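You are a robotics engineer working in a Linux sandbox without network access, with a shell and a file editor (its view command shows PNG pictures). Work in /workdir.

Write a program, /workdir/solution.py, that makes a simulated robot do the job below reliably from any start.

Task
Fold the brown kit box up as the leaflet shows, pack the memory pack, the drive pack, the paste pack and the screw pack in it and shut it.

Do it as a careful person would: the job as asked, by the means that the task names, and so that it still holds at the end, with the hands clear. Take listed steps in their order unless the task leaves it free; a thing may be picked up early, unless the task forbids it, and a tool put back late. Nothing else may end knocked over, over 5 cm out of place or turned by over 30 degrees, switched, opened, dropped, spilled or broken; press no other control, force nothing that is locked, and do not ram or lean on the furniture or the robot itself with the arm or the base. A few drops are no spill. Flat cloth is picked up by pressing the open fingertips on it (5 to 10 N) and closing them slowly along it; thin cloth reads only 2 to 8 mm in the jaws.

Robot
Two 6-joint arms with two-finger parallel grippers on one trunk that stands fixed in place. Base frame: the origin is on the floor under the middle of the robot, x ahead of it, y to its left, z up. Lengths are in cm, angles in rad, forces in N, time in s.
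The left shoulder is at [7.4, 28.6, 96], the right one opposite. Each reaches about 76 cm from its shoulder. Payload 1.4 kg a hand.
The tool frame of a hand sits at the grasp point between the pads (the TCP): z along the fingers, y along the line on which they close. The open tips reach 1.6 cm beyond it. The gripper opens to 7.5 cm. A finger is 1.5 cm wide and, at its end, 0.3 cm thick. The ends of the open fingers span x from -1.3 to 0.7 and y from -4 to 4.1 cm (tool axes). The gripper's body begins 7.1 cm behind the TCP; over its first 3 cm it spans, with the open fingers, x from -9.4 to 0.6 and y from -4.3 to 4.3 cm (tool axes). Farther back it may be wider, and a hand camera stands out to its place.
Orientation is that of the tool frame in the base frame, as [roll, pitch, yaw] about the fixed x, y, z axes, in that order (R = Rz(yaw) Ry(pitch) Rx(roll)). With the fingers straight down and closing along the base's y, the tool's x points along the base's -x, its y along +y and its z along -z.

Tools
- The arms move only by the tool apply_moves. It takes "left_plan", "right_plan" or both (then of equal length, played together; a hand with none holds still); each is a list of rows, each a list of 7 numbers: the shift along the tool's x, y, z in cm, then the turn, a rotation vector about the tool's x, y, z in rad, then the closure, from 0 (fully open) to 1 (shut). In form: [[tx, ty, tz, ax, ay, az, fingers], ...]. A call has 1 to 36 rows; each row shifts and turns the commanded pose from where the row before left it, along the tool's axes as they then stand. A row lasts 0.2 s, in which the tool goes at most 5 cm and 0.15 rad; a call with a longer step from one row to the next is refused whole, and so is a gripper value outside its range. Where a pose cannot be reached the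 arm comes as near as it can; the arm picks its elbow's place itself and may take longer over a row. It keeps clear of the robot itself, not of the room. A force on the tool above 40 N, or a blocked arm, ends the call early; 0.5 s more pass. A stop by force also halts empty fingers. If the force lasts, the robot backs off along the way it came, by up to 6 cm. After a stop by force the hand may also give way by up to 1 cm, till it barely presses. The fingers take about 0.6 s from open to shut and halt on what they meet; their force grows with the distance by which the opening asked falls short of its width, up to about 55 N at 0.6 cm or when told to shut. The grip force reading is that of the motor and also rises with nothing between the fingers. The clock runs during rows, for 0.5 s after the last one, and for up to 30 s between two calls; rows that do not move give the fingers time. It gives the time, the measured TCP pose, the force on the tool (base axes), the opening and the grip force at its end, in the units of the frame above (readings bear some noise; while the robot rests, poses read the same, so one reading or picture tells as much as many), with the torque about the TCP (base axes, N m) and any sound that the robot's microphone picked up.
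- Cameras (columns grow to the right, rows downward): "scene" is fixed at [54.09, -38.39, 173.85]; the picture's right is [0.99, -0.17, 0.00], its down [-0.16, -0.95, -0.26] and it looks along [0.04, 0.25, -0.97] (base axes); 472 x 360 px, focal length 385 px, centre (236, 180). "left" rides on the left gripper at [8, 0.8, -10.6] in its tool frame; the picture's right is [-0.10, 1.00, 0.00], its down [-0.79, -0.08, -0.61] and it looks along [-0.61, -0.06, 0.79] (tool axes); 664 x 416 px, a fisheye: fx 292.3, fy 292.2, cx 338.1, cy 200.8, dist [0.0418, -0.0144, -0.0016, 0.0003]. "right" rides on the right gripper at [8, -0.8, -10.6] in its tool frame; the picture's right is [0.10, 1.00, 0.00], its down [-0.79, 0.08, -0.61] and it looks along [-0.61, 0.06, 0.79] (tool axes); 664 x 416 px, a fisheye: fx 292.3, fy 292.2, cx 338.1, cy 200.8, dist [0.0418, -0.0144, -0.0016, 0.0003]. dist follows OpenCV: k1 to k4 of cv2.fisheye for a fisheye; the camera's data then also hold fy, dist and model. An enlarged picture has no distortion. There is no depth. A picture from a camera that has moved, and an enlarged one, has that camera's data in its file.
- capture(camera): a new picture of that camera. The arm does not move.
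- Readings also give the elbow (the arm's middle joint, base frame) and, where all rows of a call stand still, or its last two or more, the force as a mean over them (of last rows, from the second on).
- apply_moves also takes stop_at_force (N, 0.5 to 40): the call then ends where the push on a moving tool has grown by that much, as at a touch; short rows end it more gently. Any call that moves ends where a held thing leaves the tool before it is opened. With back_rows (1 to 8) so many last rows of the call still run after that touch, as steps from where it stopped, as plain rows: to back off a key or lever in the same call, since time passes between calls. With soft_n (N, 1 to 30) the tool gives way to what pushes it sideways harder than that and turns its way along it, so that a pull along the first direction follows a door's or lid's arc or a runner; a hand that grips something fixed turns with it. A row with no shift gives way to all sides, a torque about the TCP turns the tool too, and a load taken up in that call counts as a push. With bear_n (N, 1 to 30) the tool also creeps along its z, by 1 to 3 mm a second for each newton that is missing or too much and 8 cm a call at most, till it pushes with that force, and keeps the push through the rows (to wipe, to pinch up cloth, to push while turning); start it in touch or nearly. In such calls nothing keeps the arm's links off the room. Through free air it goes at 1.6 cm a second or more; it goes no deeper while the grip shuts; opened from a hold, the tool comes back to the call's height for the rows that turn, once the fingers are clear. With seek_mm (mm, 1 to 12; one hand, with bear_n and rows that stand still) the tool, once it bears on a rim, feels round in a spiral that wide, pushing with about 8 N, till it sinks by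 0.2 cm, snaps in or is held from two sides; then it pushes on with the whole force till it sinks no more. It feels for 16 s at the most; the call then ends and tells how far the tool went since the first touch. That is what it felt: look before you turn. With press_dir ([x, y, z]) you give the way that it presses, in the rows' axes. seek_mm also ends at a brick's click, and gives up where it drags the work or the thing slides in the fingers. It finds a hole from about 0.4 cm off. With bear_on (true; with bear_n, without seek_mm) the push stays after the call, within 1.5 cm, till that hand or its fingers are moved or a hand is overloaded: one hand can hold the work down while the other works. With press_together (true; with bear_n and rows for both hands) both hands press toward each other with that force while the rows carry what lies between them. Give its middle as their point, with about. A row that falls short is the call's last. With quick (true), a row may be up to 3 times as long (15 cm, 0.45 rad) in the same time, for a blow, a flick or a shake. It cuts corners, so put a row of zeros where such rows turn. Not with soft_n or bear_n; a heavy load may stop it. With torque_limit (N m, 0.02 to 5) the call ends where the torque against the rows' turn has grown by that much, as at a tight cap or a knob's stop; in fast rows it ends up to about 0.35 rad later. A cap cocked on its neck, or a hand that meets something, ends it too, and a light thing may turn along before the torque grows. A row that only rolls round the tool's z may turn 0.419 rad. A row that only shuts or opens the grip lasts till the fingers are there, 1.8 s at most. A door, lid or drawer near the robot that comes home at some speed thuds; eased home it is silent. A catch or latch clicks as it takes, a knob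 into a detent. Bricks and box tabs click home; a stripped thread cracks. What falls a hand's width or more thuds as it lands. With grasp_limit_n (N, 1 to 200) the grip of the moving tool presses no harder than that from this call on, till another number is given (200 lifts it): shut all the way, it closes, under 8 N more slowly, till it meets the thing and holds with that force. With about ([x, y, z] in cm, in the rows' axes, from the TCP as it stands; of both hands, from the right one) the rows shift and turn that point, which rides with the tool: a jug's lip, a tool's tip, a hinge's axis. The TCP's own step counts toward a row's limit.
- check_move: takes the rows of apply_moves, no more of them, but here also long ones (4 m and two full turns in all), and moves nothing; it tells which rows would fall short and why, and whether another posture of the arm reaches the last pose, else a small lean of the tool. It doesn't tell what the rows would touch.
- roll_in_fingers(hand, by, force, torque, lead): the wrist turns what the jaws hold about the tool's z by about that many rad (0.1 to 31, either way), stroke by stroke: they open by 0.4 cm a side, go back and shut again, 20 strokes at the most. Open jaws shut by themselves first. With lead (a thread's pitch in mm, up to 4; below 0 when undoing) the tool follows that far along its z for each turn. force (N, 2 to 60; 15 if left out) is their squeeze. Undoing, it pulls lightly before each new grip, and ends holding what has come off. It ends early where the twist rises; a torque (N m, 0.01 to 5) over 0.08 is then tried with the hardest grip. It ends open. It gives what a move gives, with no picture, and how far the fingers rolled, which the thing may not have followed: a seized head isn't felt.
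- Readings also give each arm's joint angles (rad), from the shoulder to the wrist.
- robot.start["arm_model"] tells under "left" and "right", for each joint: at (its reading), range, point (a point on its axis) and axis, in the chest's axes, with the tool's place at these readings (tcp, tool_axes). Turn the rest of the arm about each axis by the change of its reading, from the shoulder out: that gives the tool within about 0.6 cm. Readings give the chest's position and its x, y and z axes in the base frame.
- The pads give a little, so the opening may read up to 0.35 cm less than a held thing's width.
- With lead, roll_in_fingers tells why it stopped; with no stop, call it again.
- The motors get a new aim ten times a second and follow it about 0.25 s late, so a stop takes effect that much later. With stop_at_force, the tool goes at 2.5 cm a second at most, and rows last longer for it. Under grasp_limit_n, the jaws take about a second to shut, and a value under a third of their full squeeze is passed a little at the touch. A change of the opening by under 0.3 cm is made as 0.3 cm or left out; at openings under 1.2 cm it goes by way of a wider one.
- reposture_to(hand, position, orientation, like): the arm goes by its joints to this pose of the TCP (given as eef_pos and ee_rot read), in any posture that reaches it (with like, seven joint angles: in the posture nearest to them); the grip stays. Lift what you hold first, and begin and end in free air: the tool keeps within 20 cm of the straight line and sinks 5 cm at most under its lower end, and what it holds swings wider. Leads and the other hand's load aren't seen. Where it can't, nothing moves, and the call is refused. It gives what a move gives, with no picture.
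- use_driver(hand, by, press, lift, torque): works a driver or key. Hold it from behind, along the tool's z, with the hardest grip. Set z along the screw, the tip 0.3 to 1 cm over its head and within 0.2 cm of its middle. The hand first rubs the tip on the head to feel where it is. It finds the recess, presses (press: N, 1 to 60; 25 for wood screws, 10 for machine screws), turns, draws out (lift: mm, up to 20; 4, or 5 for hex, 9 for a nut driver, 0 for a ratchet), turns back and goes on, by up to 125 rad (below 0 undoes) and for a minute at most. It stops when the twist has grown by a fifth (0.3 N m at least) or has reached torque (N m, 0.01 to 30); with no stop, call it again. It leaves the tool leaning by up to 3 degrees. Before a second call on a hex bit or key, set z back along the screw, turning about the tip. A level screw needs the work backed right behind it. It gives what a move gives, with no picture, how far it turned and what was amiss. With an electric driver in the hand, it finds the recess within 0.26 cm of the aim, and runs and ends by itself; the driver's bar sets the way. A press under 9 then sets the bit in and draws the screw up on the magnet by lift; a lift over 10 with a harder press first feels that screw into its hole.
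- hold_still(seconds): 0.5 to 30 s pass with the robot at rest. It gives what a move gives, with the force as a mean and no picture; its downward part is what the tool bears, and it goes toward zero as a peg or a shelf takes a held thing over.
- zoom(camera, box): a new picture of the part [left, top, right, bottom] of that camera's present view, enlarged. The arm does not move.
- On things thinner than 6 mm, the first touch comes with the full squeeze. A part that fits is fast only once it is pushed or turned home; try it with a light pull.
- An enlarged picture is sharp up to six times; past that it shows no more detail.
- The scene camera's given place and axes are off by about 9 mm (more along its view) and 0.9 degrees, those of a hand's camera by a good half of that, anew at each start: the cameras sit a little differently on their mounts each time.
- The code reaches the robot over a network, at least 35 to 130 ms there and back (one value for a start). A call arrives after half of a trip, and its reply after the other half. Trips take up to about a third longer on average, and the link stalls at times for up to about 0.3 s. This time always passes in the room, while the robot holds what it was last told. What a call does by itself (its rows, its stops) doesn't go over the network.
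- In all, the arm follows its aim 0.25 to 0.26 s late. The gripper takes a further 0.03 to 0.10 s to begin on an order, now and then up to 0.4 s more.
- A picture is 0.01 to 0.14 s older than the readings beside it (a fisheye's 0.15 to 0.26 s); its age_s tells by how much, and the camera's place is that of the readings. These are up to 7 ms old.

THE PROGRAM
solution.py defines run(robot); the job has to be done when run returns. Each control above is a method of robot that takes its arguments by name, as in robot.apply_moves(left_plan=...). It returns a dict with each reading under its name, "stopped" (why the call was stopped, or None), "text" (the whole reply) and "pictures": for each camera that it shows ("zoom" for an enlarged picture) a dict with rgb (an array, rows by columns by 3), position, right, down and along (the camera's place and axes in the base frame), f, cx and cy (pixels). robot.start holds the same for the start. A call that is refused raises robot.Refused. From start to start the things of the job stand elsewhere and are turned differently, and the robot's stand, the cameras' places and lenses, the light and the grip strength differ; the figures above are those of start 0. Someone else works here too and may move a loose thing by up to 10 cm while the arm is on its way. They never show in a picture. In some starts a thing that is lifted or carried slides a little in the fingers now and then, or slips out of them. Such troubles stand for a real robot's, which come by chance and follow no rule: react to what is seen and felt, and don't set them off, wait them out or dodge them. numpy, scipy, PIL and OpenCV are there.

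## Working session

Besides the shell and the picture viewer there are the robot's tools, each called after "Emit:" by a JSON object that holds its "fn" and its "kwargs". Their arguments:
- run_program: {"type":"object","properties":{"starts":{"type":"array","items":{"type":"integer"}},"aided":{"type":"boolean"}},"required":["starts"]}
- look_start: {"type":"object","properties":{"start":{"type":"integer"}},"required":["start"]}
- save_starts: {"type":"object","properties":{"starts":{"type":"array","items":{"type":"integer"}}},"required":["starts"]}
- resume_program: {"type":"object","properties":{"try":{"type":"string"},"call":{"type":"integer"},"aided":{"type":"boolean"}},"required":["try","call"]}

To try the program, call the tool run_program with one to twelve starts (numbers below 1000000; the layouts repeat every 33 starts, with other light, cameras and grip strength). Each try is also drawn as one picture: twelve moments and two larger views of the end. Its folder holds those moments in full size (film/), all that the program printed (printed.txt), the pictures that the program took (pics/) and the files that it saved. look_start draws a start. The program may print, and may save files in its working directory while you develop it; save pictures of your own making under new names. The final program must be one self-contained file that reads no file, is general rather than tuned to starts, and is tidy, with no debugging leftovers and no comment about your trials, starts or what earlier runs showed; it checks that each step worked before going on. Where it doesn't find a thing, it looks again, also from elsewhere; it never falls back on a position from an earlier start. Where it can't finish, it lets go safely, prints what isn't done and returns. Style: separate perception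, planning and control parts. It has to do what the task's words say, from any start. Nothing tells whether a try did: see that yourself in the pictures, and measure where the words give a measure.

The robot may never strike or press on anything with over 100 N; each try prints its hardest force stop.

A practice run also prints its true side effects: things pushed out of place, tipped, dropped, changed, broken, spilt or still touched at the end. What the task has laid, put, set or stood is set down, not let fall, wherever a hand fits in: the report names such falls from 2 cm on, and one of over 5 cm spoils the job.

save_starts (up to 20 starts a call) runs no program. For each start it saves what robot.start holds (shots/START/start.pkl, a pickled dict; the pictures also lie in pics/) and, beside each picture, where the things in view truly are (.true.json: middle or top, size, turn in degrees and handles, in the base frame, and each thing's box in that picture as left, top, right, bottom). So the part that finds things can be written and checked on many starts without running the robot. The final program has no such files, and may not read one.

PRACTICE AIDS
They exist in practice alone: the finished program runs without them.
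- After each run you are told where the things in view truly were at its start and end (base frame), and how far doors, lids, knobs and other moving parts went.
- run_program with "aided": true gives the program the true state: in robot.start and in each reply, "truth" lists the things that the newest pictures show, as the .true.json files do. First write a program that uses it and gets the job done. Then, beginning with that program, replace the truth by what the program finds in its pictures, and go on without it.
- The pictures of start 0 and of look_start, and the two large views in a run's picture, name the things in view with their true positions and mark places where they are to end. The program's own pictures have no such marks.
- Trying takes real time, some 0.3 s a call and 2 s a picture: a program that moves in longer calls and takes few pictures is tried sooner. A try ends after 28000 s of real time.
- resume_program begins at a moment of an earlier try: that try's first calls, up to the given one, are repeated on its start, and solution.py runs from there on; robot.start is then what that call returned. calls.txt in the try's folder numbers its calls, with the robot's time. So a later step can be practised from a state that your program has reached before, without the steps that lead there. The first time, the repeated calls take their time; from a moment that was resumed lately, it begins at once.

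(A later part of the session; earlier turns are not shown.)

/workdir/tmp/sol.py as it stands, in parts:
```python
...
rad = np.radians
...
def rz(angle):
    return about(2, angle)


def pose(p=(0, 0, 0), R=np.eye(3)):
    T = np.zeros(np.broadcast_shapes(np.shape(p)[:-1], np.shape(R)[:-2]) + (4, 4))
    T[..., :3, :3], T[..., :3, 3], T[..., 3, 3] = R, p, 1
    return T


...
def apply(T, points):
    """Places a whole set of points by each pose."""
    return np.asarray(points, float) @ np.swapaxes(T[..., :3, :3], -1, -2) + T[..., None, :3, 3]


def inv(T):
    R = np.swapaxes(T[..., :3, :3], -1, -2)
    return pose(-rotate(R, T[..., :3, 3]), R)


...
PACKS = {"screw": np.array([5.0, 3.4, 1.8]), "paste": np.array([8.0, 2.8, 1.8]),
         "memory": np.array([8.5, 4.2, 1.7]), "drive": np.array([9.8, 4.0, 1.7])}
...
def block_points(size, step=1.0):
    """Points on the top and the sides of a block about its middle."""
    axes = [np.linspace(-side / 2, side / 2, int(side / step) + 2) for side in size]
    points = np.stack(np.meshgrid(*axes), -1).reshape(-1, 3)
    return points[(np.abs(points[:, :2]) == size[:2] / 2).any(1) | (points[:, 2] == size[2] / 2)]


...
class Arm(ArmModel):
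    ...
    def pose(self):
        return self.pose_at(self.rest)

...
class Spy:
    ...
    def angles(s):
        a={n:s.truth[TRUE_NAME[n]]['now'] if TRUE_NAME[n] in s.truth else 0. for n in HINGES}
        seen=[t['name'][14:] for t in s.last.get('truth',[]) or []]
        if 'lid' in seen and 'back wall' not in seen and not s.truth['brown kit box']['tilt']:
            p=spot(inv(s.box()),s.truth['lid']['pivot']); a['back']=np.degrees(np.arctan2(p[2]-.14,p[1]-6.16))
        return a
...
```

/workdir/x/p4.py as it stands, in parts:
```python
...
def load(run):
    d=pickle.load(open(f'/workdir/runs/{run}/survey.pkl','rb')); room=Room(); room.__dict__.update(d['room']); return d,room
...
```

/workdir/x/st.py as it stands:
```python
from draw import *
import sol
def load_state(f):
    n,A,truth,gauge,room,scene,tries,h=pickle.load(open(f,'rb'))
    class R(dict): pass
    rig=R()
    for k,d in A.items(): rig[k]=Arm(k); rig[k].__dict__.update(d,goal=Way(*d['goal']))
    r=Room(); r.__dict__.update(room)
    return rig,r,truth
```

```bash
cd /workdir; sed -n 150,196p src/60_job.py; python3 x/sum.py 067; cat x/g1.py x/f1.py x/draw.py x/v.py; cat lg.sh
```

```text
            arrived = rig.travel(room, side, shifted(placed(goal, grip._replace(width=0.0)), CARRY_HEIGHT * UP))
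            views = eyes.capture(side)
            if not (arrived and holds(rig[side], name)) or eyes.box_in_place(views):
                break
            eyes.follow_box(self.sighting)
        if holds(rig[side], name):
            meant = rig[side].pose @ inv(grip.pose)
            seen = find_pack(views, name, meant, 3)
            trace_pack("held", name, seen, meant)
            slid = 0 if seen is None else (inv(meant) @ seen)[0, 3]
            if not arrived:
                goal = source
                rig.travel(room, side, shifted(placed(goal, grip._replace(width=0.0)), PICK_HEIGHT * UP))
            set_down(rig, side, goal @ pose([np.clip(slid, -0.4, 0.4) - slid, 0, 0]), grip)
        return goal

    def next_pack(self):
        """A pack that lies badly in the box and has had few tries, or else the next one that waits."""
        room = self.room
        astray = [name for name in reversed(room.packed) if self.tries["pack the " + name] < 3 and not lies_well(name, room)]
        return next(iter(astray + [name for name in LAYOUT if name in room.packs]), None)

    def pack(self):
        self.eyes.follow_tray(self.room.tray)
        for name in iter(self.next_pack, None):
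            self.count("pack the " + name)
            self.stow(name)

    def return_tray(self):
        room, home = self.room, self.tray_home

        def hindrance(box):
            card = apply(inv(course(room.tray, home, 2)) @ box, card_points(room.angles)[::3])
            return 0 if block_distance(np.abs(card[..., :2]) - TRAY[:2] / 2).min() > 0.8 else np.inf

        while home is not None and (np.array(gap(room.tray, home)) > [2, rad(10)]).any():
            self.count("put the tray back")
            self.find_place(lambda: hindrance, LID_STATION, 0)
            self.slide_tray(lambda: [blend(room.tray, home, share) for share in (1, 0.9, 0.7, 0.5)])

    def shut(self):
        self.work_off(shut_tasks)

    def stand_back(self):
        """Sets down what a hand still holds, and takes the hands out of the way."""
        rig, room = self.rig, self.room
        for side in SIDES:
0: lid=11 lid=53 sR=30 sL=0 sL=28 sR=86 sL=85 hL=90 eR=89 m1 hR=87 eL=-8 m1 eL=83 sR=87 sL=85 front=43 tuck=78/101 seat=82/97 m1 wL=0 wL=72 wL=90 wR=0 m1 wR !F695=0 wR=0 wR=0 wR=0 wR=0 TROUBLE END t=1532 real=1973
1: m2 lid=10 lid=24 sR=41 m2 sL=35 sR=87 sL=85 hL=89 eR=92 m1 hR=87 m1 eL=81 sR=88 front=46 sL=86 m1 tuck=77/102 seat=81/98 m1 wL=87 wR=39 m2 flap=68 wR=98 m3 hR=92 back=31 SC PA TRAY DR ME ME TRAY TRAY SHUT=86/84/92 lvl=88/95/85 SHUT-NP TRAY=88/95/85 m2 SHUT=88/96/84 SHUT=88/96/84 SHUT=88/95/84
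13: lid=11 lid=22 sR=43 m1 sL=28 sR=87 sL=86 hL=92 m1 hR=87 m1 eR=92 m1 eL=90 sR=88 sL=86 front=47 m1 tuck !L471 !L474=77/102 seat=80/98 m1 wL=86 m1 wR=0 wR=39 wR=91 m1 flap=68 m1 back=30 SC PA m1 DR DR TRAY ME TRAY m1 SHUT=87/88/91 lvl=87/93/87 SHUT-NP TRAY=87/93/87 SHUT=87/92/87 SHUT-NP TRAY=87/92/87 SHUT-NP TRAY=87/92/87 SHUT-NP TRAY=87/92/87 TROUBLE TRAY END t=2028 real=2636
20: lid=10 lid=21 sL=34 sR=32 sL=84 sR=88 hL=89 eR=91 m1 hR=88 m1 eL=91 sR=88 sL=84 front=46 tuck=78/101 seat=81/98 m1 wL=83 wL=93 m1 wR=85 m1 flap=63 back=30 SC PA TRAY DR ME TRAY m1 SHUT=87/88/91 SHUT-NP TRAY=87/88/91 SHUT-NP TRAY=87/88/91 SHUT-NP TRAY=87/88/91 SHUT-NP TRAY=87/88/91 SHUT-NP TRAY=87/88/91 TROUBLE TRAY END t=1853 real=2479
25: m1 lid=12 lid=20 m1 sL=32 sR=32 sL=85 sR=94 hL=91 eR=92 m1 eL=89 m1 hR=86 sR=92 sL=86 front=46 tuck !L508=75/104 seat=75/104 seat=81/98 m1 wL=90 wR=90 m1 flap !B663=59 back=30 SC SC PA TRAY DR ME TRAY m1 SHUT=46/48/62 hR-NP TRAY=86 SHUT=51/50/48 SHUT !L1002 !L1009=50/50/47 m1 SHUT=51/50/59 m1 SHUT=51/51/0 SHUT=51/51/-6 TROUBLE END t=2008 real=2853
30: m2 lid=9 lid=24 sR=38 m1 sL=34 sR=87 sL=86 hL=88 eR=86 m2 hR=88 eL=91 sR=88 eL=91 sL=87 front=47 tuck !L494=80/98 m1 wL=88 wR=93 m2 flap=69 m1 back=30 SC PA DR TRAY ME TRAY SHUT !A780 !A782 !A784=86/83/93 lvl=86/83/93
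6: m1 lid=10 lid=54 sL=0 sR=33 sL=29 sR=88 sL=83 sL=85 hL=91 eR=86 m1 hR=88 m1 eL=89 sL=86 sR=88 front=45 m1 tuck !L533=77/102 seat=81/98 m1 wL=82 wL=99 wR=75 flap-NP TRAY=0 wR=93 wR=93 m1 flap=67 back=30 SC PA DR ME !L903 ME m1 TRAY SHUT=87/88/91 lvl=87/93/86 SHUT-NP TRAY=87/93/86 SHUT-NP TRAY=87/93/86 SHUT=87/93/87 SHUT=87/93/86 m1 SHUT=88/96/84 TROUBLE m2 TRAY END t=2336 real=3089
7: m1 lid=12 lid=19 sL=36 sR=29 sL=84 sR=86 hL=89 eR=91 m1 hR=87 eL=91 sR !A351 !A353 !A355 !A375 !A378 !A380=87 sL=85 front=47 tuck !F456 NT=54/30 tuck !L481 !L484=79/100 seat=80/98 m1 wL=84 wR=92 m1 flap=68 hR=90 m1 back=30 SC TRAY PA DR ME-NP ME-NP ME-NP ME-NP ME-NP ME-NP TROUBLE TRAY END t=1655 real=3623
from f1 import *
room=get_room(0); rig=Rig(R); room.packs={}; room.take_stock(skip=['tray'])
room.angles=dict(WALLED,wingL=94,wingR=94,flap=62,back=30)
st=shut_step(room,108)
def one(x,y,a):
    b=station(x,y,a); p=st.plan(rig,b)
    return '%3.1f(%+.0f,%+.0f)'%(p.cost,spot(inv(b)@p.hold[-1].pose,p.hold[-1].at)[0],spot(inv(b)@p.parts['in'][0].pose,p.parts['in'][0].at)[0]) if p else '     .    '
def row(a): return '%4d '%a+' | '.join(' '.join(one(x,y,a) for y in (-2,6,14)) for x in (34,40,46))
with Pool(2) as p: print('\n'.join(p.map(row,(-63,-49,-35,-21,-7))))
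from draw import *
from multiprocessing import Pool
class R: start=pickle.load(open('/workdir/shots/9/start.pkl','rb'))
ROOMS=pickle.load(open('/workdir/tmp/rooms.pkl','rb'))
WALLED=dict(FLAT,front=90,top=80,inner=98,earL=90,earR=90,sideL=90,sideR=90,heelL=90,heelR=90,lid=15)
def get_room(n):
    room=Room(); room.__dict__.update({k:v for k,v in ROOMS[n].items()}); room.maybe=[]; room.packed={}; room.packs=dict(room.packs); room.angles=dict(FLAT); room.take_stock(); return room
def one(n):
    rig=Rig(R); room=get_room(n); room.angles=dict(WALLED,wingL=94,wingR=94,flap=64,back=30); out=f'{n:2} '
    room.box=pose([39,6,74],rz(rad(-42))); out+=f'foot {room.footing(room.box):4.1f} '; t=time.time()
    for name in LAYOUT:
        p=Packing(rig,room,name); c=p.direct(room.box)
        out+=f'| {name[0]} pick {min(v.min() for v in p.picks.values()):.1f} '
        if np.isfinite(c.cost): out+=f'{c.side[0]}{c.cost:.1f} '
        else:
            c=p.relay(room.box); out+=f'relay {c and (c.side[0],round(float(c.cost),1),xya(c.target).round().tolist())} '
        room.packed[name]=berth(name); del room.packs[name]
    return out+f' {time.time()-t:.0f}s'
if __name__=='__main__':
    with Pool(2) as pool:
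        for o in pool.imap(one,range(33)): print(o,flush=True)
import sys,pickle,json,glob,time; sys.path.insert(0,'/workdir/tmp')
from sol import *
np.set_printoptions(precision=2,suppress=True,linewidth=170)
def overlay(view,s,crop=True,scale=2):
    im=cv2.resize(view.lens['rgb'][...,::-1],None,fx=scale,fy=scale,interpolation=cv2.INTER_CUBIC).copy()
    e=visible_edges(view,panel_poses(s)); r,k=edge_response(view,e,2)
    for p,rim,q,kk in zip(e.pixel,e.rim,r.max(1),k[:,2]):
        c=(160,160,160) if not kk else (0,0,255) if q<.4 else (0,255,0) if rim else (255,255,0)
        cv2.circle(im,tuple(int(v) for v in (p+.5)*scale),1,c,-1)
    if crop and len(e.pixel):
        a=np.maximum((e.pixel.min(0)-20)*scale,0).astype(int); b=((e.pixel.max(0)+20)*scale).astype(int); c=im[a[1]:b[1],a[0]:b[0]]
        if c.size: im=c
    return im
def sheet(ims,cols,w,h,name='/workdir/tmp/s.png'):
    S=np.zeros((h*-(-len(ims)//cols),w*cols,3),np.uint8)
    for i,m in enumerate(ims):
        f=min(w/m.shape[1],h/m.shape[0]); m=cv2.resize(m,(min(w,int(m.shape[1]*f)),min(h,int(m.shape[0]*f))),interpolation=cv2.INTER_AREA); S[i//cols*h:i//cols*h+m.shape[0],i%cols*w:i%cols*w+m.shape[1]]=m
    cv2.imwrite(name,S)
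def true_box(n):
    for f in glob.glob(f'/workdir/shots/{n}/pics/*.true.json'):
        for b in json.load(open(f))['things']:
            if b['name']=='brown kit box': return pose([*b['centre'][:2],74],rz(rad(b['yaw'])))
def xya(T): return np.r_[T[:2,3],np.degrees(heading(T))]
def map_image(room,shapes=()):
    im=np.zeros(GRID.shape[:2]+(3,),np.uint8); im[room.table]=(170,120,70); im[room.taken]=(60,60,200)
    im=cv2.resize(im,None,fx=2,fy=2,interpolation=cv2.INTER_NEAREST)
    px=lambda P:np.int32(((np.asarray(P)[...,:2]-GRID[0,0,:2])/CELL*2)[...,::-1])
    for p in room.fixed: cv2.circle(im,tuple(px(p).tolist()),2,(int(p[2]-74)*8,)*3,-1)
    rect=lambda T,s:px(apply(T,[[a*s[0]/2,b*s[1]/2,0] for a,b in((1,1),(1,-1),(-1,-1),(-1,1))]))
    cv2.polylines(im,[rect(room.tray,TRAY)],True,(255,255,255))
    for k,T in room.packs.items(): cv2.fillPoly(im,[rect(T,PACKS[k])],{'drive':(255,0,0),'memory':(0,0,255),'paste':(0,200,0),'screw':(0,230,230)}[k])
    for b,c in [(room.box,(90,150,200))]+list(shapes):
        for k in NAMES: cv2.polylines(im,[px(apply(b,np.pad(PANELS[k].outline,((0,0),(0,1)))))],True,c)
    return im[::-1,::-1].copy()
def truth(n):
    d={}
    for f in glob.glob(f'/workdir/shots/{n%33}/pics/*.true.json'):
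        for b in json.load(open(f))['things']: d[b['name']]=b
    return d
from tr import *
ims=[]
for a in sys.argv[2:]:
    f,=glob.glob('/workdir/runs/%s*/[lc]*_%04d.pkl'%(a.split(':')[0],int(a.split(':')[1]))); views,G,found,t=load_look(f)
    ims+=[overlay(v,found) for v in views]
sheet(ims,int(sys.argv[1]),400,330)
#!/bin/bash
# lg.sh RUNDIR-PREFIX : short log
grep -h -v -E '^  \. |^# state|JUMP' /workdir/runs/$1*/log.txt | sed -E 's/front=(89|90) top=[0-9]+ inner=[0-9]+/T/; s/ \| ERR $//; s/ d [-0-9.,]+ \[/ [/; s/side/s/g; s/heel/h/g; s/ear([LR])/e\1/g; s/wing/w/g; s/ real=[0-9]+//' | sed -E "s/ (sL|eL|hL|sR|eR|hR)=(8[4-9]|9[0-4])//g; s/^ look([0-9]+) / \1 /; s/ cost / c/" | grep -v -E "^    |^  File|^Trace" | cut -c1-${W:-170}
```

```bash
cd /workdir; for s in 1 13 20 6 30 25; do echo "== $s"; grep -h -E "^ look|^TASK" runs/067_start$s/log.txt | sed -n '/TASK shut/,$p' | sed -E 's/front=(89|90) top=[0-9]+ inner=[0-9]+//; s/ (sideL|sideR|earL|earR)=[0-9]+//g; s/ z [-0-9.,]+//; s/ t=.*//' | head -5 | cut -c1-190; done
```

```text
== 1
TASK shut the lid left cost 2.4 hold 8.4,-5.8,-10.0
 look992 0.49 d -0.1,0.1,-0.1 [35.1,13.6,-31]  back=86 lid=84 flap=92 heelL=89 wingL=88 heelR=89 wingR=97 | ERR wingR-7
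TASK press the lid level left cost 0.0 None
 look1010 0.50 d -0.1,-0.1,-0.1 [35.1,13.7,-31]  back=88 lid=95 flap=85 heelL=89 wingL=88 heelR=89 wingR=97 | ERR lid-4 flap-32 heelL-10 heelR-12 wingR-7
TASK shut the lid NO PLAN
== 13
TASK shut the lid left cost 2.4 hold 8.4,-5.8,-10.0
 look946 0.45 d 0.0,-0.2,0.6 [36.8,7.5,-35]  back=87 lid=88 flap=91 heelL=89 wingL=88 heelR=89 wingR=90 | ERR lid-5 heelR-16
TASK press the lid level left cost 0.0 None
 look967 0.47 d 0.1,-0.1,0.4 [37.0,7.3,-34]  back=87 lid=93 flap=87 heelL=89 wingL=88 heelR=90 wingR=90 | ERR lid-6 flap-26 heelR-15
TASK shut the lid NO PLAN
== 20
TASK shut the lid left cost 1.8 hold 8.4,-5.8,-10.0
 look841 0.46 d -0.2,-0.2,-0.1 [38.3,3.4,-36]  back=87 lid=88 flap=91 heelL=89 wingL=93 heelR=89 wingR=88 | ERR flap-37 heelL-19 heelR-13 wingR+8
TASK shut the lid NO PLAN
 look862 0.44 d -0.1,-0.2,-0.4 [38.3,3.4,-36]  back=87 lid=88 flap=91 heelL=89 wingL=93 heelR=89 wingR=88 | ERR flap-25 heelL-13 wingL+15 heelR-10 wingR+8
TASK shut the lid NO PLAN
== 6
TASK shut the lid left cost 2.3 hold 8.4,-5.9,-10.0
 look1000 0.50 d -0.1,-0.1,-0.4 [36.6,16.0,-47]  back=87 lid=88 flap=91 heelL=89 wingL=98 heelR=89 wingR=93 | ERR wingL-8 heelR-12
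TASK press the lid level left cost 0.0 None
 look1020 0.48 d -0.1,-0.1,-0.4 [36.6,16.0,-47]  back=87 lid=93 flap=86 heelL=89 wingL=97 heelR=89 wingR=93 | ERR flap-31 wingL-8 heelR-11 wingR-3
TASK shut the lid NO PLAN
== 30
TASK shut the lid left cost 2.2 hold 8.4,-5.8,-10.0
 look825 0.51 d -0.2,-0.1,-0.3 [41.2,7.6,-39]  back=86 lid=83 flap=93 heelL=89 wingL=88 heelR=89 wingR=92 | ERR 
TASK press the lid level left cost 0.0 None
 look844 0.50 d -0.1,-0.1,-0.3 [41.2,7.6,-39]  back=86 lid=83 flap=93 heelL=89 wingL=88 heelR=89 wingR=92 | ERR heelL-12 heelR-11
== 25
TASK shut the lid left cost 1.9 hold 8.4,-5.9,-10.0
 look894 0.29 d -0.1,-0.1,-0.7 [38.1,3.4,-40]  back=46 lid=48 flap=62 heelL=89 wingL=90 heelR=86 wingR=88 | ERR top-4 inner+3 back-35 lid+39 flap-34 heelR-70 wingR-3
TASK fold heelR farther NO PLAN
 look918 0.21 d -0.1,0.2,-0.6 [38.1,3.4,-40]  back=45 lid=43 flap=59 heelL=89 wingL=90 heelR=86 wingR=88 | ERR top-4 inner+3 back-17 lid+28 flap-37 wingL+6 wingR+4
 look923 0.23 d -0.1,0.2,-0.5 [38.1,3.4,-40]  back=45 lid=43 flap=59 heelL=89 wingL=90 heelR=86 wingR=88 | ERR top-4 inner+3 back-17 lid+28 flap-37 wingL+6 heelR-85 wingR+20
```

```bash
cd /workdir; for s in 0 1 13 20 6 30 25 7; do echo "== $s"; grep -h -E "^ look|^TASK" runs/067_start$s/log.txt | sed '/TASK shut/,$d' | grep -E "ERR [a-z]" | sed -E 's/^ look([0-9]+) ([0-9.]+).*ERR/\1:/' | tr '\n' ';' | sed 's/side/s/g; s/heel/h/g; s/ear/e/g; s/wing/w/g' | cut -c1-700; echo; done
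```

```text
== 0
97: lid-34;128: sR-9 eR+5 hR+4;247: hR-5;360: sR-4;374: eL-3;475: front-5 top+7;604: wL+3;

== 1
161: wL+3;214: eL+16 sR-5;242: eL+3;269: eL+6 wL+4;456: front-4 top+5;479: top+3;525: inner-4;629: wR+47;684: flap-6 hL-4 wL+6 hR-3 wR+3;747: wR+4;

== 13
71: sL+3 wL+4;94: wL+6;125: wL+4;138: eL+3 wL+4;190: wR+3;215: wL+3;285: wL+5;299: wL+5;327: wL+4;369: wL+4;394: wL+5;453: top+3 wL+3;484: inner-4;549: wL+3;563: wL+3;635: wR+5;684: wR+3;727: wR+4;910: lid-3 hL-3;

== 20
237: wL+3;265: hR-3;370: flap-3;393: flap-3;609: wL+4;669: wL+7;800: flap+3;

== 6
89: sL+4;110: lid-33 sL+4;138: sL+4;168: sL+4 wL+5;201: sL+6;236: eL+11 hL+4;264: sL-4 eL+8 hL+7 wL+4;292: eL+12 hL+5;346: hL-3;401: wL+3;429: wL+4;453: wL+4;472: wL+3;499: wL+4;513: wL+4;544: inner-4 wL+3;559: wL+3;683: wR+23;734: wR-10;779: wR+3;944: hL-4;

== 30
130: wL+3;598: wL+4;612: wL+4;642: wL+5 hR-4;673: hL-4 wR+5;

== 25
260: hR+6;320: hR-4;436: wL+4;486: top+3;519: top+5 inner-6;533: top+5 inner-6;547: wL+3;640: flap+4;692: wR+3;711: wL+4;

== 7
86: wL+4;196: hL-5;225: hL-4 hR-4;465: front-8 top-42 inner+42;494: wL+3;593: flap+3 wL+3;638: flap-5 wL+3;663: wL+4;693: wR+5;
```

```bash
cd /workdir; sed -n '/TASK shut/,$p' runs/067_start30/log.txt | sed -E 's/front=(89|90) top=[0-9]+ inner=[0-9]+//; s/ (sideL|sideR|earL|earR|heelL|heelR)=[0-9]+//g' | cut -c1-200; cat x/aa.py; python3 x/aa.py 067
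```

```text
TASK shut the lid left cost 2.2 z 0.2,0.0,-1.0 hold 8.4,-5.8,-10.0 t=1448 real=1883
  !! 1451.6 780 right hand OOR: row 13 (row 13: the arm would meet the other arm; short by 1.2 cm and 0.07 rad)']
  !! 1453.1 782 right hand OOR: row 1 (row 1: the arm would meet the other arm; short by 0.7 cm and 0.035 rad)']
  !! 1454.6 784 right hand OOR: row 1 (row 1: the arm would meet the other arm; short by 0.7 cm and 0.017 rad)']
  . check790 46/116 d 0.3,-0.5,-0.7
  . hold m -0.0,-0.3,-0.6 f 0.2,-0.3,-9.0 [41.6,7.7,-42] back=29 lid=20 flap=69 wingL=88 wingR=92
  . near m -0.1,-0.0,-0.2 f -0.2,-0.3,0.8 [41.6,7.7,-42] back=30 lid=20 flap=69 wingL=88 wingR=92
  . ~ m -0.1,-0.2,-0.3 f 0.0,-0.5,1.2 [41.6,7.7,-42] back=30 lid=20 flap=69 wingL=88 wingR=92
  . ~ m -0.1,-0.2,0.1 f 0.0,-0.3,0.2 [41.6,7.7,-42] back=43 lid=32 flap=69 wingL=88 wingR=92
  . ~ m 0.1,0.2,-0.0 f 0.0,-0.8,0.2 [41.6,7.7,-42] back=58 lid=41 flap=69 wingL=88 wingR=92
  . ~ m 0.1,0.1,0.2 f 0.1,-0.6,-1.3 [41.6,7.7,-42] back=72 lid=53 flap=69 wingL=88 wingR=92
  . ~ m 0.1,-0.2,-0.1 f -0.1,-0.5,-1.3 [41.6,7.6,-42] back=85 lid=56 flap=69 wingL=88 wingR=92
  . ~ m -0.0,-0.1,-0.1 f -0.3,-0.3,-0.9 [41.6,7.6,-42] back=90 lid=58 flap=69 wingL=89 wingR=92
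  . ~ m -0.1,0.0,-0.2 f -0.1,0.8,0.0 [41.5,7.6,-42] back=87 lid=60 flap=88 wingL=89 wingR=92
  . ~ m -0.1,0.4,0.1 f -0.1,0.9,-0.9 [41.5,7.6,-42] back=82 lid=64 flap=97 wingL=89 wingR=92
  . ~ m -0.1,0.3,-0.0 f 0.1,0.6,-1.2 [41.5,7.6,-42] back=83 lid=66 flap=106 wingL=89 wingR=92
  . ~ m -0.2,0.3,0.1 f 0.5,1.3,-0.7 [41.6,7.6,-42] back=84 lid=67 flap=111 wingL=89 wingR=92
  . ~ m -0.2,0.0,0.2 f 0.7,1.5,-3.9 [41.6,7.6,-42] back=84 lid=71 flap=110 wingL=89 wingR=92
  . ~ m -0.1,0.2,0.4 f 1.0,2.3,-4.9 [41.6,7.6,-42] back=85 lid=74 flap=112 wingL=89 wingR=92
  . ~ m 0.1,0.4,-0.2 f -0.0,0.2,-1.9 [42.0,7.8,-44] back=86 lid=81 flap=113 wingL=88 wingR=92
  JUMP 812 apply_moves ['left_plan'] [42.0, 7.8, 74.1] -44.0 -> [41.2, 7.6, 74.1] -39.0
  . ~ m 0.2,-0.9,-0.0 f 1.1,0.9,-4.6 [41.2,7.6,-39] back=87 lid=82 flap=94 wingL=88 wingR=92
  . over m 0.2,-0.9,-0.0 f 1.1,0.9,-4.6 [41.2,7.6,-39] back=87 lid=82 flap=94 wingL=88 wingR=92
  . ~ m 0.1,-0.4,0.2 f 0.3,1.8,-4.9 [41.2,7.6,-39] back=87 lid=83 flap=93 wingL=88 wingR=92
  . ~ m 0.1,-0.2,0.7 f 1.4,3.8,-11.8 [41.2,7.6,-39] back=87 lid=84 flap=93 wingL=88 wingR=92
  . in m 0.1,-0.2,0.7 f 1.4,3.8,-11.8 [41.2,7.6,-39] back=87 lid=84 flap=93 wingL=88 wingR=92
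  . away m 0.1,-0.1,0.1 f 0.3,0.3,-1.2 [41.2,7.6,-39] back=86 lid=83 flap=93 wingL=88 wingR=92
  . through m 0.1,-0.1,0.1 f 0.3,0.3,-1.2 [41.2,7.6,-39] back=86 lid=83 flap=93 wingL=88 wingR=92
 look825 0.51 d -0.2,-0.1,-0.3 [41.2,7.6,-39]  back=86 lid=83 flap=93 wingL=88 wingR=92 | ERR 
# state 825 call 825
TASK press the lid level left cost 0.0 z 0.0,-0.0,-1.0 None t=1513 real=1978
  . check829 63/114 d 0.5,-0.0,-0.1
  . near m 0.1,-0.0,0.1 f 0.1,-0.0,-0.5 [41.2,7.6,-39] lid=83 flap=93
  . ~ m 0.1,-0.2,0.1 f 0.2,-0.4,-3.5 [41.2,7.6,-39] lid=83 flap=93
  . ~ m 0.1,-0.0,0.9 f 0.5,0.1,-11.0 [41.2,7.6,-39] lid=84 flap=93
  . ~ m 0.0,0.1,1.7 f 1.1,0.3,-15.9 [41.2,7.6,-39] lid=84 flap=93
  . ~ m 0.1,0.0,1.7 f 1.2,0.2,-16.8 [41.2,7.6,-39] lid=84 flap=92
  . over m 0.1,0.0,1.6 f 1.1,0.2,-16.6 [41.2,7.6,-39] lid=84 flap=92
  . away m -0.1,0.0,-0.3 f 0.2,-0.2,1.0 [41.2,7.6,-39] lid=83 flap=93
  . through m -0.1,0.0,-0.3 f 0.2,-0.2,1.0 [41.2,7.6,-39] lid=83 flap=93
 look844 0.50 d -0.1,-0.1,-0.3 [41.2,7.6,-39]  back=86 lid=83 flap=93 wingL=88 wingR=92 | ERR heelL-12 heelR-11
.time()-spy.t0:.0f}')
    ~~~~~~^^
  File "solution.py", line 2753, in do
    stage()
    ~~~~~^^
  File "solution.py", line 2731, in shut
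    self.work_off(shut_tasks)
    ~~~~~~~~~~~~~^^^^^^^^^^^^
  File "solution.py", line 2614, in work_off
    for tasks in iter(lambda: planner(self.room.angles, self.tries), []):
                 ~~~~^^^^^^^^^^^^^^^^^^^^^^^^^^^^^^^^^^^^^^^^^^^^^^^^^^^
  File "solution.py", line 2614, in <lambda>
    for tasks in iter(lambda: planner(self.room.angles, self.tries), []):
                              ~~~~~~~^^^^^^^^^^^^^^^^^^^^^^^^^^^^^^
  File "solution.py", line 2030, in shut_tasks
    return [task] * (tries[task.title] < 1 or angles["back"] + angles["lid"] < 178 - tries[task.title])
           ~~~~~~~^~~~~~~~~~~~~~~~~~~~~~~~~~~~~~~~~~~~~~~~~~~~~~~~~~~~~~~~~~~~~~~~~~~~~~~~~~~~~~~~~~~~~
TypeError: can't multiply sequence by non-int of type 'numpy.bool'

from st import *
import re
for f in sorted(glob.glob('/workdir/runs/%s*/armarm.txt'%sys.argv[1])):
    last=-9
    for l in open(f):
        n,ql,qr,wl,wr,odd=eval(l); ok=n>last+6; last=n
        if not ok: continue
        B=[balls(ArmModel(s),np.array(q)[[0,1,3,4,5,6]],w) for s,q,w in (('left',ql,wl),('right',qr,wr))]
        D=norm(B[0][:,None]-B[1])-BALL_RADII[:,None]-BALL_RADII; G=D-(GUARD_RADII-BALL_RADII)[:,None]-(GUARD_RADII-BALL_RADII)
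        o=np.argsort(D,None)[:3]
        print(f.split('/')[-2],n,'guard %.1f'%G.min(),[(int(k//len(D)),int(k%len(D)),round(float(D.flat[k]),1)) for k in o],wl,wr,re.sub(r'.*meet the other arm; ','',odd[0])[:40])Traceback (most recent call last):
  File "/workdir/x/aa.py", line 9, in <module>
    D=norm(B[0][:,None]-B[1])-BALL_RADII[:,None]-BALL_RADII; G=D-(GUARD_RADII-BALL_RADII)[:,None]-(GUARD_RADII-BALL_RADII)
                                                                  ^^^^^^^^^^^
NameError: name 'GUARD_RADII' is not defined
```

```bash
cd /workdir; sed -n '/CARRY screw/,/TASK shut/p' runs/067_start30/log.txt | grep -v -E '^  \. |^# ' | sed -E 's/front=(89|90) top=[0-9]+ inner=[0-9]+//; s/ (sideL|sideR|earL|earR|heelL|heelR|wingL|wingR|back|lid|flap)=[0-9]+//g' | cut -c1-150; cat > x/pk.py <<'E'
from st import *
# pk.py RUN : true places of packs in the box frame at the last saved state
for d in sorted(glob.glob('/workdir/runs/%s*'%sys.argv[1])):
    fs=sorted(glob.glob(d+'/state_*.pkl'),key=lambda f:int(f.split('_')[-1][:-4]))
    for f in fs:
        rig,room,truth=load_state(f)
        if len(room.packed)==4: last=f
        if len(room.packed)==4 and not room.packs and f!=fs[-1] and room.angles['back']>60: break
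    else:
        if len(room.packed)<4: continue
    rig,room,truth=load_state(last); b=truth['brown kit box']; B=inv(pose([*b['centre'][:2],74],rz(rad(b['yaw']))))
    out=d.split('start')[1]+': '
    for k in PACKS:
        t=truth[k+' pack']; T=B@pose(t['centre'],rz(rad(t['yaw']))); P=apply(T,block_points(PACKS[k]))
        out+='%s u[%.1f,%.1f] v[%.1f,%.1f] z%.1f t%s | '%(k[0],P[:,0].min(),P[:,0].max(),P[:,1].min(),P[:,1].max(),T[2,3],t['tilt'])
    print(out)
E
cd x; python3 pk.py 067
```

```text
CARRY screw right 0.3 ('0.1,0.0,-0.2', '0.3,0.0,-1.0') t=1267 real=1671
  near684 screw seen-true -0.7,0.2,0.0,-0.4 true-guess 0.4,-0.1,-0.0,-1.6 seen-guess -0.3,0.1,0.0,-2.0 tilt 0
  picked 3.32 m 0.0,-0.1,-0.1 f -0.0,-0.0,0.5 [41.7,8.2,-42]
  held690 screw seen-true -1.5,0.1,-0.3,-1.2 true-guess 0.5,-0.1,0.3,1.2 seen-guess -1.0,-0.1,0.0,-0.0 tilt 0
  set 3.32 m 0.1,-0.2,-0.4 f -0.2,-0.4,-0.8 [41.7,8.2,-42]
  laid696 screw seen-true -0.3,0.2,-0.0,-0.2 true-guess 1.0,-0.4,0.0,1.2 seen-guess 0.6,-0.2,0.0,1.0 tilt 0
CARRY paste right 1.9 ('2.2,0.0,-0.1', '0.4,-0.1,-0.9') t=1298 real=1708
  near699 paste seen-true -0.6,0.2,0.0,0.6 true-guess 0.4,-0.0,-0.0,-0.6 seen-guess -0.3,0.2,0.0,-0.0 tilt 0
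  picked 2.74 m -0.1,-0.0,-0.1 f 0.1,-0.1,0.3 [41.7,8.2,-42]
  held705 paste seen-true -0.2,-0.0,-0.3,-1.3 true-guess 0.7,-0.1,0.3,1.3 seen-guess 0.4,-0.1,0.0,0.0 tilt 1
  set 2.74 m -0.1,0.0,-0.4 f 0.0,-0.6,-0.7 [41.7,8.2,-42]
  laid713 paste seen-true -0.5,0.1,-0.0,-0.2 true-guess 0.6,-0.2,0.0,1.2 seen-guess 0.1,-0.1,0.0,1.0 tilt 0
CARRY drive left 0.0 ('0.0,0.0,-0.2', '0.0,0.0,-1.0') t=1324 real=1743
  near717 drive seen-true -0.1,0.2,0.0,-0.4 true-guess 0.3,-0.3,-0.0,0.4 seen-guess 0.2,-0.1,0.0,-0.0 tilt 0
  picked 3.90 m -0.3,0.1,-0.5 f -0.1,0.1,1.3 [41.9,7.9,-42]
  held723 drive seen-true 0.0,-0.0,-0.4,-0.0 true-guess -0.3,0.0,0.4,1.0 seen-guess -0.2,0.0,0.0,1.0 tilt 1
  set 3.92 m -0.1,-0.1,-0.4 f -0.1,0.0,-0.2 [41.9,7.9,-42]
  laid729 drive seen-true -0.1,-0.0,0.0,-0.2 true-guess -0.4,0.0,-0.0,1.2 seen-guess -0.5,0.0,0.0,1.0 tilt 0
TRAY 43.4,-16.0,43.6 -> 37.4,-13.0,43.6 {'r': ([0.0, 14.0], '-0.0,0.0,-1.0')}
 tray746 37.8,-13.0,43.6 ([37.7, -12.8, 74.6], 44.0) m -0.1,0.2,0.0,-1.4
CARRY memory left 1.2 ('0.0,0.0,-0.2', '0.0,0.0,-1.0') t=1388 real=1816
  near750 memory seen-true 0.0,0.1,0.0,-1.4 true-guess 0.1,-0.2,-0.0,1.4 seen-guess 0.1,-0.1,0.0,-0.0 tilt 0
  picked 4.12 m -0.3,0.1,-0.4 f 0.2,0.1,0.9 [41.9,7.9,-42]
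  held756 memory seen-true 0.3,-0.0,-0.5,-0.3 true-guess -0.3,0.1,0.5,0.3 seen-guess -0.1,0.1,0.0,0.0 tilt 1
  set 4.12 m -0.2,-0.3,-0.4 f -0.3,0.1,0.1 [41.9,7.9,-42]
  laid762 memory seen-true 0.0,-0.1,0.0,-0.2 true-guess -0.6,-0.3,-0.0,0.2 seen-guess -0.6,-0.4,0.0,-0.0 tilt 0
TRAY 37.8,-13.0,43.6 -> 43.4,-16.0,43.6 {'r': ([-0.0, 14.0], '-0.0,0.0,-1.0')}
 tray779 43.2,-16.2,43.6 ([43.1, -15.9, 74.6], 44.0) 
TASK shut the lid left cost 2.2 z 0.2,0.0,-1.0 hold 8.4,-5.8,-10.0 t=1448 real=1883
1: s u[0.7,4.2] v[-4.5,0.5] z1.2 t0 | p u[4.8,7.6] v[-3.7,4.3] z1.2 t0 | m u[-8.4,0.1] v[-3.2,1.0] z1.1 t0 | d u[-5.7,4.1] v[1.7,5.7] z1.1 t0 | 
13: s u[1.1,4.6] v[-4.8,0.2] z1.2 t0 | p u[4.6,7.6] v[-4.4,3.7] z1.2 t0 | m u[-8.4,0.1] v[-3.9,0.3] z1.1 t0 | d u[-6.6,3.3] v[1.1,5.4] z1.1 t0 | 
20: s u[0.8,4.4] v[-5.0,0.1] z1.2 t0 | p u[4.9,7.8] v[-3.6,4.4] z1.2 t0 | m u[-8.2,0.3] v[-3.8,0.4] z1.1 t0 | d u[-6.0,3.9] v[1.2,5.4] z1.1 t0 | 
25: s u[0.4,3.8] v[-3.6,1.4] z1.2 t0 | p u[4.8,7.6] v[-3.1,4.9] z1.2 t0 | m u[-8.3,0.3] v[-3.2,1.3] z1.1 t0 | d u[-6.3,3.7] v[1.2,5.7] z1.1 t0 | 
30: s u[0.2,4.6] v[-4.6,1.0] z1.2 t0 | p u[4.8,7.8] v[-3.0,5.0] z1.2 t0 | m u[-8.8,-0.2] v[-3.6,0.7] z1.1 t0 | d u[-6.9,3.1] v[1.6,6.1] z1.1 t0 | 
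6: s u[1.4,4.9] v[-5.0,0.0] z1.2 t0 | p u[5.1,7.9] v[-3.9,4.1] z1.2 t0 | m u[-7.8,0.7] v[-3.6,0.7] z1.1 t0 | d u[-6.3,3.5] v[1.4,5.6] z1.1 t0 | 
```

```bash
cd /workdir; f() { sed -n '/TASK shut/,$p' runs/067_start$1/log.txt | sed -E 's/front=(89|90) top=[0-9]+ inner=[0-9]+//; s/ (sideL|sideR|earL|earR|heelL|heelR|wingL|wingR)=[0-9]+//g; s/back=//; s/lid=//; s/flap=//; s/^  \. //' | sed '/^ look/q' | cut -c1-110; }; f 25; f 13 | tail -14;  f 20 | tail -14; diff tmp/src_c10/45_strokes.py src/45_strokes.py | sed -n '/on_flap(l, f/,+14p' | cut -c1-170 | head -24
```

```text
TASK shut the lid left cost 1.9 z 0.2,0.0,-1.0 hold 8.4,-5.9,-10.0 t=1498 real=2006
check860 58/128 d 0.1,-0.1,-0.1
hold m 0.1,-0.1,-0.4 f -0.2,0.0,-9.4 [38.3,3.4,-42] 29 18 59
near m -0.0,-0.0,0.1 f -0.1,-0.1,-0.2 [38.3,3.4,-42] 29 18 59
~ m 0.0,-0.1,-0.1 f 0.1,-0.4,0.6 [38.3,3.4,-42] 29 18 59
~ m -0.1,0.0,-0.2 f -0.2,-0.8,1.3 [38.3,3.4,-42] 43 29 59
~ m -0.1,-0.1,-0.1 f -0.4,-0.8,1.0 [38.2,3.4,-41] 61 38 59
~ m 0.0,0.1,0.2 f -0.0,-0.8,-0.7 [38.2,3.4,-41] 73 51 59
~ m 0.2,0.0,0.1 f -0.1,-0.6,-0.7 [38.2,3.4,-41] 85 54 59
~ m 0.1,-0.2,0.1 f -0.1,-0.4,-1.7 [38.2,3.4,-41] 91 57 59
~ m 0.0,0.2,-0.1 f -0.1,0.5,-0.7 [38.2,3.4,-41] 85 63 70
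~ m 0.2,0.3,-0.2 f -0.5,1.2,-0.5 [38.2,3.4,-41] 83 67 80
~ m 0.0,0.4,0.0 f -0.6,1.6,-0.7 [38.2,3.4,-41] 83 68 92
~ m -0.1,0.6,0.1 f -0.5,0.1,-0.5 [38.8,3.6,-45] 83 68 99
~ m -0.1,-0.0,-0.1 f -0.5,0.2,-1.4 [38.8,3.6,-45] 84 74 90
~ m -0.1,-0.0,0.5 f -0.2,1.6,-4.4 [38.8,3.6,-45] 84 74 88
~ m 0.0,0.4,0.9 f 0.3,2.5,-8.8 [38.9,3.6,-45] 84 75 90
~ m -0.1,0.8,0.9 f 0.6,-5.0,-8.8 [38.8,3.6,-44] 87 74 92
over m -0.1,0.8,0.9 f 0.6,-5.0,-8.8 [38.8,3.6,-44] 87 74 92
~ m -0.2,0.8,1.1 f 1.1,-2.6,-13.3 [38.7,3.6,-44] 86 75 90
~ m -0.2,1.1,1.9 f 1.7,-2.1,-17.0 [38.7,3.6,-44] 86 75 90
in m -0.2,1.1,1.9 f 1.7,-2.1,-17.0 [38.7,3.6,-44] 86 75 90
away m -0.2,0.6,0.2 f -0.3,-1.0,-0.1 [38.3,3.4,-42] 83 65 59
through m -0.2,0.6,0.2 f -0.3,-1.0,-0.1 [38.3,3.4,-42] 83 65 59
 look894 0.29 d -0.1,-0.1,-0.7 [38.1,3.4,-40]  46 48 62 | ERR top-4 inner+3 back-35 lid+39 flap-34 heelR-70 wi
~ m -0.1,0.4,-0.1 f 0.5,0.7,-0.9 [36.9,7.5,-35] 90 59 87
~ m -0.2,0.5,0.1 f 0.6,1.0,-1.1 [36.9,7.5,-35] 86 63 94
~ m -0.1,0.4,0.1 f 0.8,-0.3,-1.7 [36.9,7.5,-35] 84 66 101
~ m -0.1,-0.3,-0.3 f 0.7,0.0,-2.5 [36.9,7.5,-35] 88 71 92
~ m -0.0,0.1,0.0 f 0.6,0.8,-2.1 [36.9,7.5,-35] 85 75 93
~ m -0.0,0.2,0.2 f 0.8,1.7,-3.6 [36.9,7.5,-35] 86 78 93
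~ m 0.2,-0.8,-0.3 f 1.1,0.8,0.4 [36.8,7.5,-35] 87 85 92
over m 0.2,-0.8,-0.3 f 1.1,0.8,0.4 [36.8,7.5,-35] 87 85 92
~ m -0.0,-0.3,-0.3 f 0.3,-0.0,-1.0 [36.8,7.5,-35] 87 85 92
~ m -0.1,-0.2,-0.1 f 0.3,0.5,-2.1 [36.8,7.5,-35] 87 88 91
in m -0.1,-0.2,-0.1 f 0.3,0.5,-2.1 [36.8,7.5,-35] 87 88 91
away m 0.1,-0.1,0.1 f 0.4,0.3,-0.3 [36.8,7.5,-35] 87 88 91
through m 0.1,-0.1,0.1 f 0.4,0.3,-0.3 [36.8,7.5,-35] 87 88 91
 look946 0.45 d 0.0,-0.2,0.6 [36.8,7.5,-35]  87 88 91 | ERR lid-5 heelR-16
~ m -0.0,0.4,0.2 f 0.1,1.4,-2.3 [39.1,3.6,-40] 83 66 94
~ m 0.0,0.4,0.1 f 0.1,0.8,-2.9 [39.2,3.6,-41] 83 66 104
~ m -0.0,-0.2,-0.3 f -0.2,1.4,-1.7 [39.2,3.6,-41] 85 74 97
~ m -0.1,0.3,0.1 f -0.2,1.8,-2.2 [39.5,3.7,-43] 86 74 97
~ m 0.0,0.5,0.1 f -0.5,0.4,-2.6 [39.8,3.8,-44] 85 78 96
  JUMP 829 apply_moves ['left_plan'] [39.8, 3.8, 74.1] -44.0 -> [38.3, 3.3, 74.2] -36.0
~ m 0.0,-0.6,-0.3 f 0.8,1.0,-0.2 [38.3,3.3,-36] 86 88 91
over m 0.0,-0.6,-0.3 f 0.8,1.0,-0.2 [38.3,3.3,-36] 86 88 91
~ m -0.2,-0.2,-0.3 f 0.0,0.3,0.3 [38.3,3.3,-36] 86 88 91
~ m -0.1,0.1,-0.1 f -0.0,0.0,-0.5 [38.3,3.3,-36] 86 88 91
in m -0.1,0.1,-0.1 f -0.0,0.0,-0.5 [38.3,3.3,-36] 86 88 91
away m -0.0,0.0,-0.0 f 0.2,-0.1,-0.3 [38.3,3.4,-36] 87 88 91
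through m -0.0,0.0,-0.0 f 0.2,-0.1,-0.3 [38.3,3.4,-36] 87 88 91
 look841 0.46 d -0.2,-0.2,-0.1 [38.3,3.4,-36]  87 88 91 | ERR flap-37 heelL-19 heelR-13 wingR+8
<         + [on_flap(l, f, 3.1, 0.4, 0) for l, f in zip((63, 64, 65, 66), np.linspace(rest, 104, 4))]
<         + [on_flap(l, 104, down, 0, 1.5) for l, down in ((69, 2.9), (73, 2.4), (78, 1.9))] + [on_lid(90, 78, 2, 4.5, 22)],
<         "in": [on_lid(90, 80, 2.5, 5.2, 15), on_lid(90, 85, 3, 5.2, 12)],
<         "home": [on_lid(90, 90, 4, 5.2, 12), on_lid(90, 91, 7, 5.2, 12)],
<         "away": [on_lid(90, 90, 0, 5.2, 12), on_lid(90, 90, 0, 5.2, 12, off=4)]})
---
>         + [on_flap(l, f, 3.1, 0.4, 0) for l, f in zip((63, 64, 65, 66), np.linspace(rest, bend, 4))]
>         + [on_flap(69, bend, 3.0, 0, 1.5), on_flap(73, bend, 2.5, 0, 1.5), on_flap(78, 104, 1.9, 0, 1.5)],
>         "in": [on_lid(90, 78, 2, 4.5, 22), on_lid(90, 80, 2.5, 5.2, 15), on_lid(90, 85, 3, 5.2, 12)],
>         "away": [on_lid(90, 85, 0, 5.2, 12, off=4)]})
> 
> 
> def level_strokes(angles):
>     """The shut fingers press the lid, whose flap is in, down till it lies level."""
>     turned = pointing(*TURNS[TURNS[:, 0] > 50].T)
```

```bash
cd /workdir; ls runs/067_start25 | grep -v -E "pkl$"; cat runs/067_start25/printed.txt | head; python3 - <<'E'
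import json,glob
for f in sorted(glob.glob('/workdir/shots/0/pics/*scene*.true.json'))[:1]:
    for b in json.load(open(f))['things']:
        if 'pack' in b['name'] or b['name'] in('brown kit box','brown kit box lid','brown kit box lid flap'): print(b)
E
```

```text
calls.txt
film
film.png
log.txt
pics
printed.txt
solution.py
Stopped: could not shut the lid. Not done: shut the box.
{'name': 'brown kit box', 'centre': [39.6, 8.0, 74.1], 'size': [18.3, 12.3, 0.3], 'yaw': -42.0, 'tilt': 0, 'foot_top_z': [74.0, 74.3], 'box': [120, 93, 198, 159]}
{'name': 'memory pack', 'centre': [65.2, -14.8, 75.2], 'size': [8.5, 4.2, 1.7], 'yaw': 29.0, 'tilt': 0, 'foot_top_z': [74.4, 76.1], 'box': [247, 170, 282, 202]}
{'name': 'drive pack', 'centre': [61.8, -8.6, 75.2], 'size': [9.8, 4.0, 1.7], 'yaw': 29.0, 'tilt': 0, 'foot_top_z': [74.4, 76.1], 'box': [229, 149, 266, 184]}
{'name': 'paste pack', 'centre': [68.7, -20.9, 75.3], 'size': [8.0, 2.8, 1.8], 'yaw': 29.0, 'tilt': 0, 'foot_top_z': [74.4, 76.2], 'box': [267, 192, 297, 220]}
{'name': 'screw pack', 'centre': [71.9, -26.7, 75.3], 'size': [5.0, 3.4, 1.8], 'yaw': 29.0, 'tilt': 0, 'foot_top_z': [74.4, 76.2], 'box': [287, 214, 311, 237]}
```

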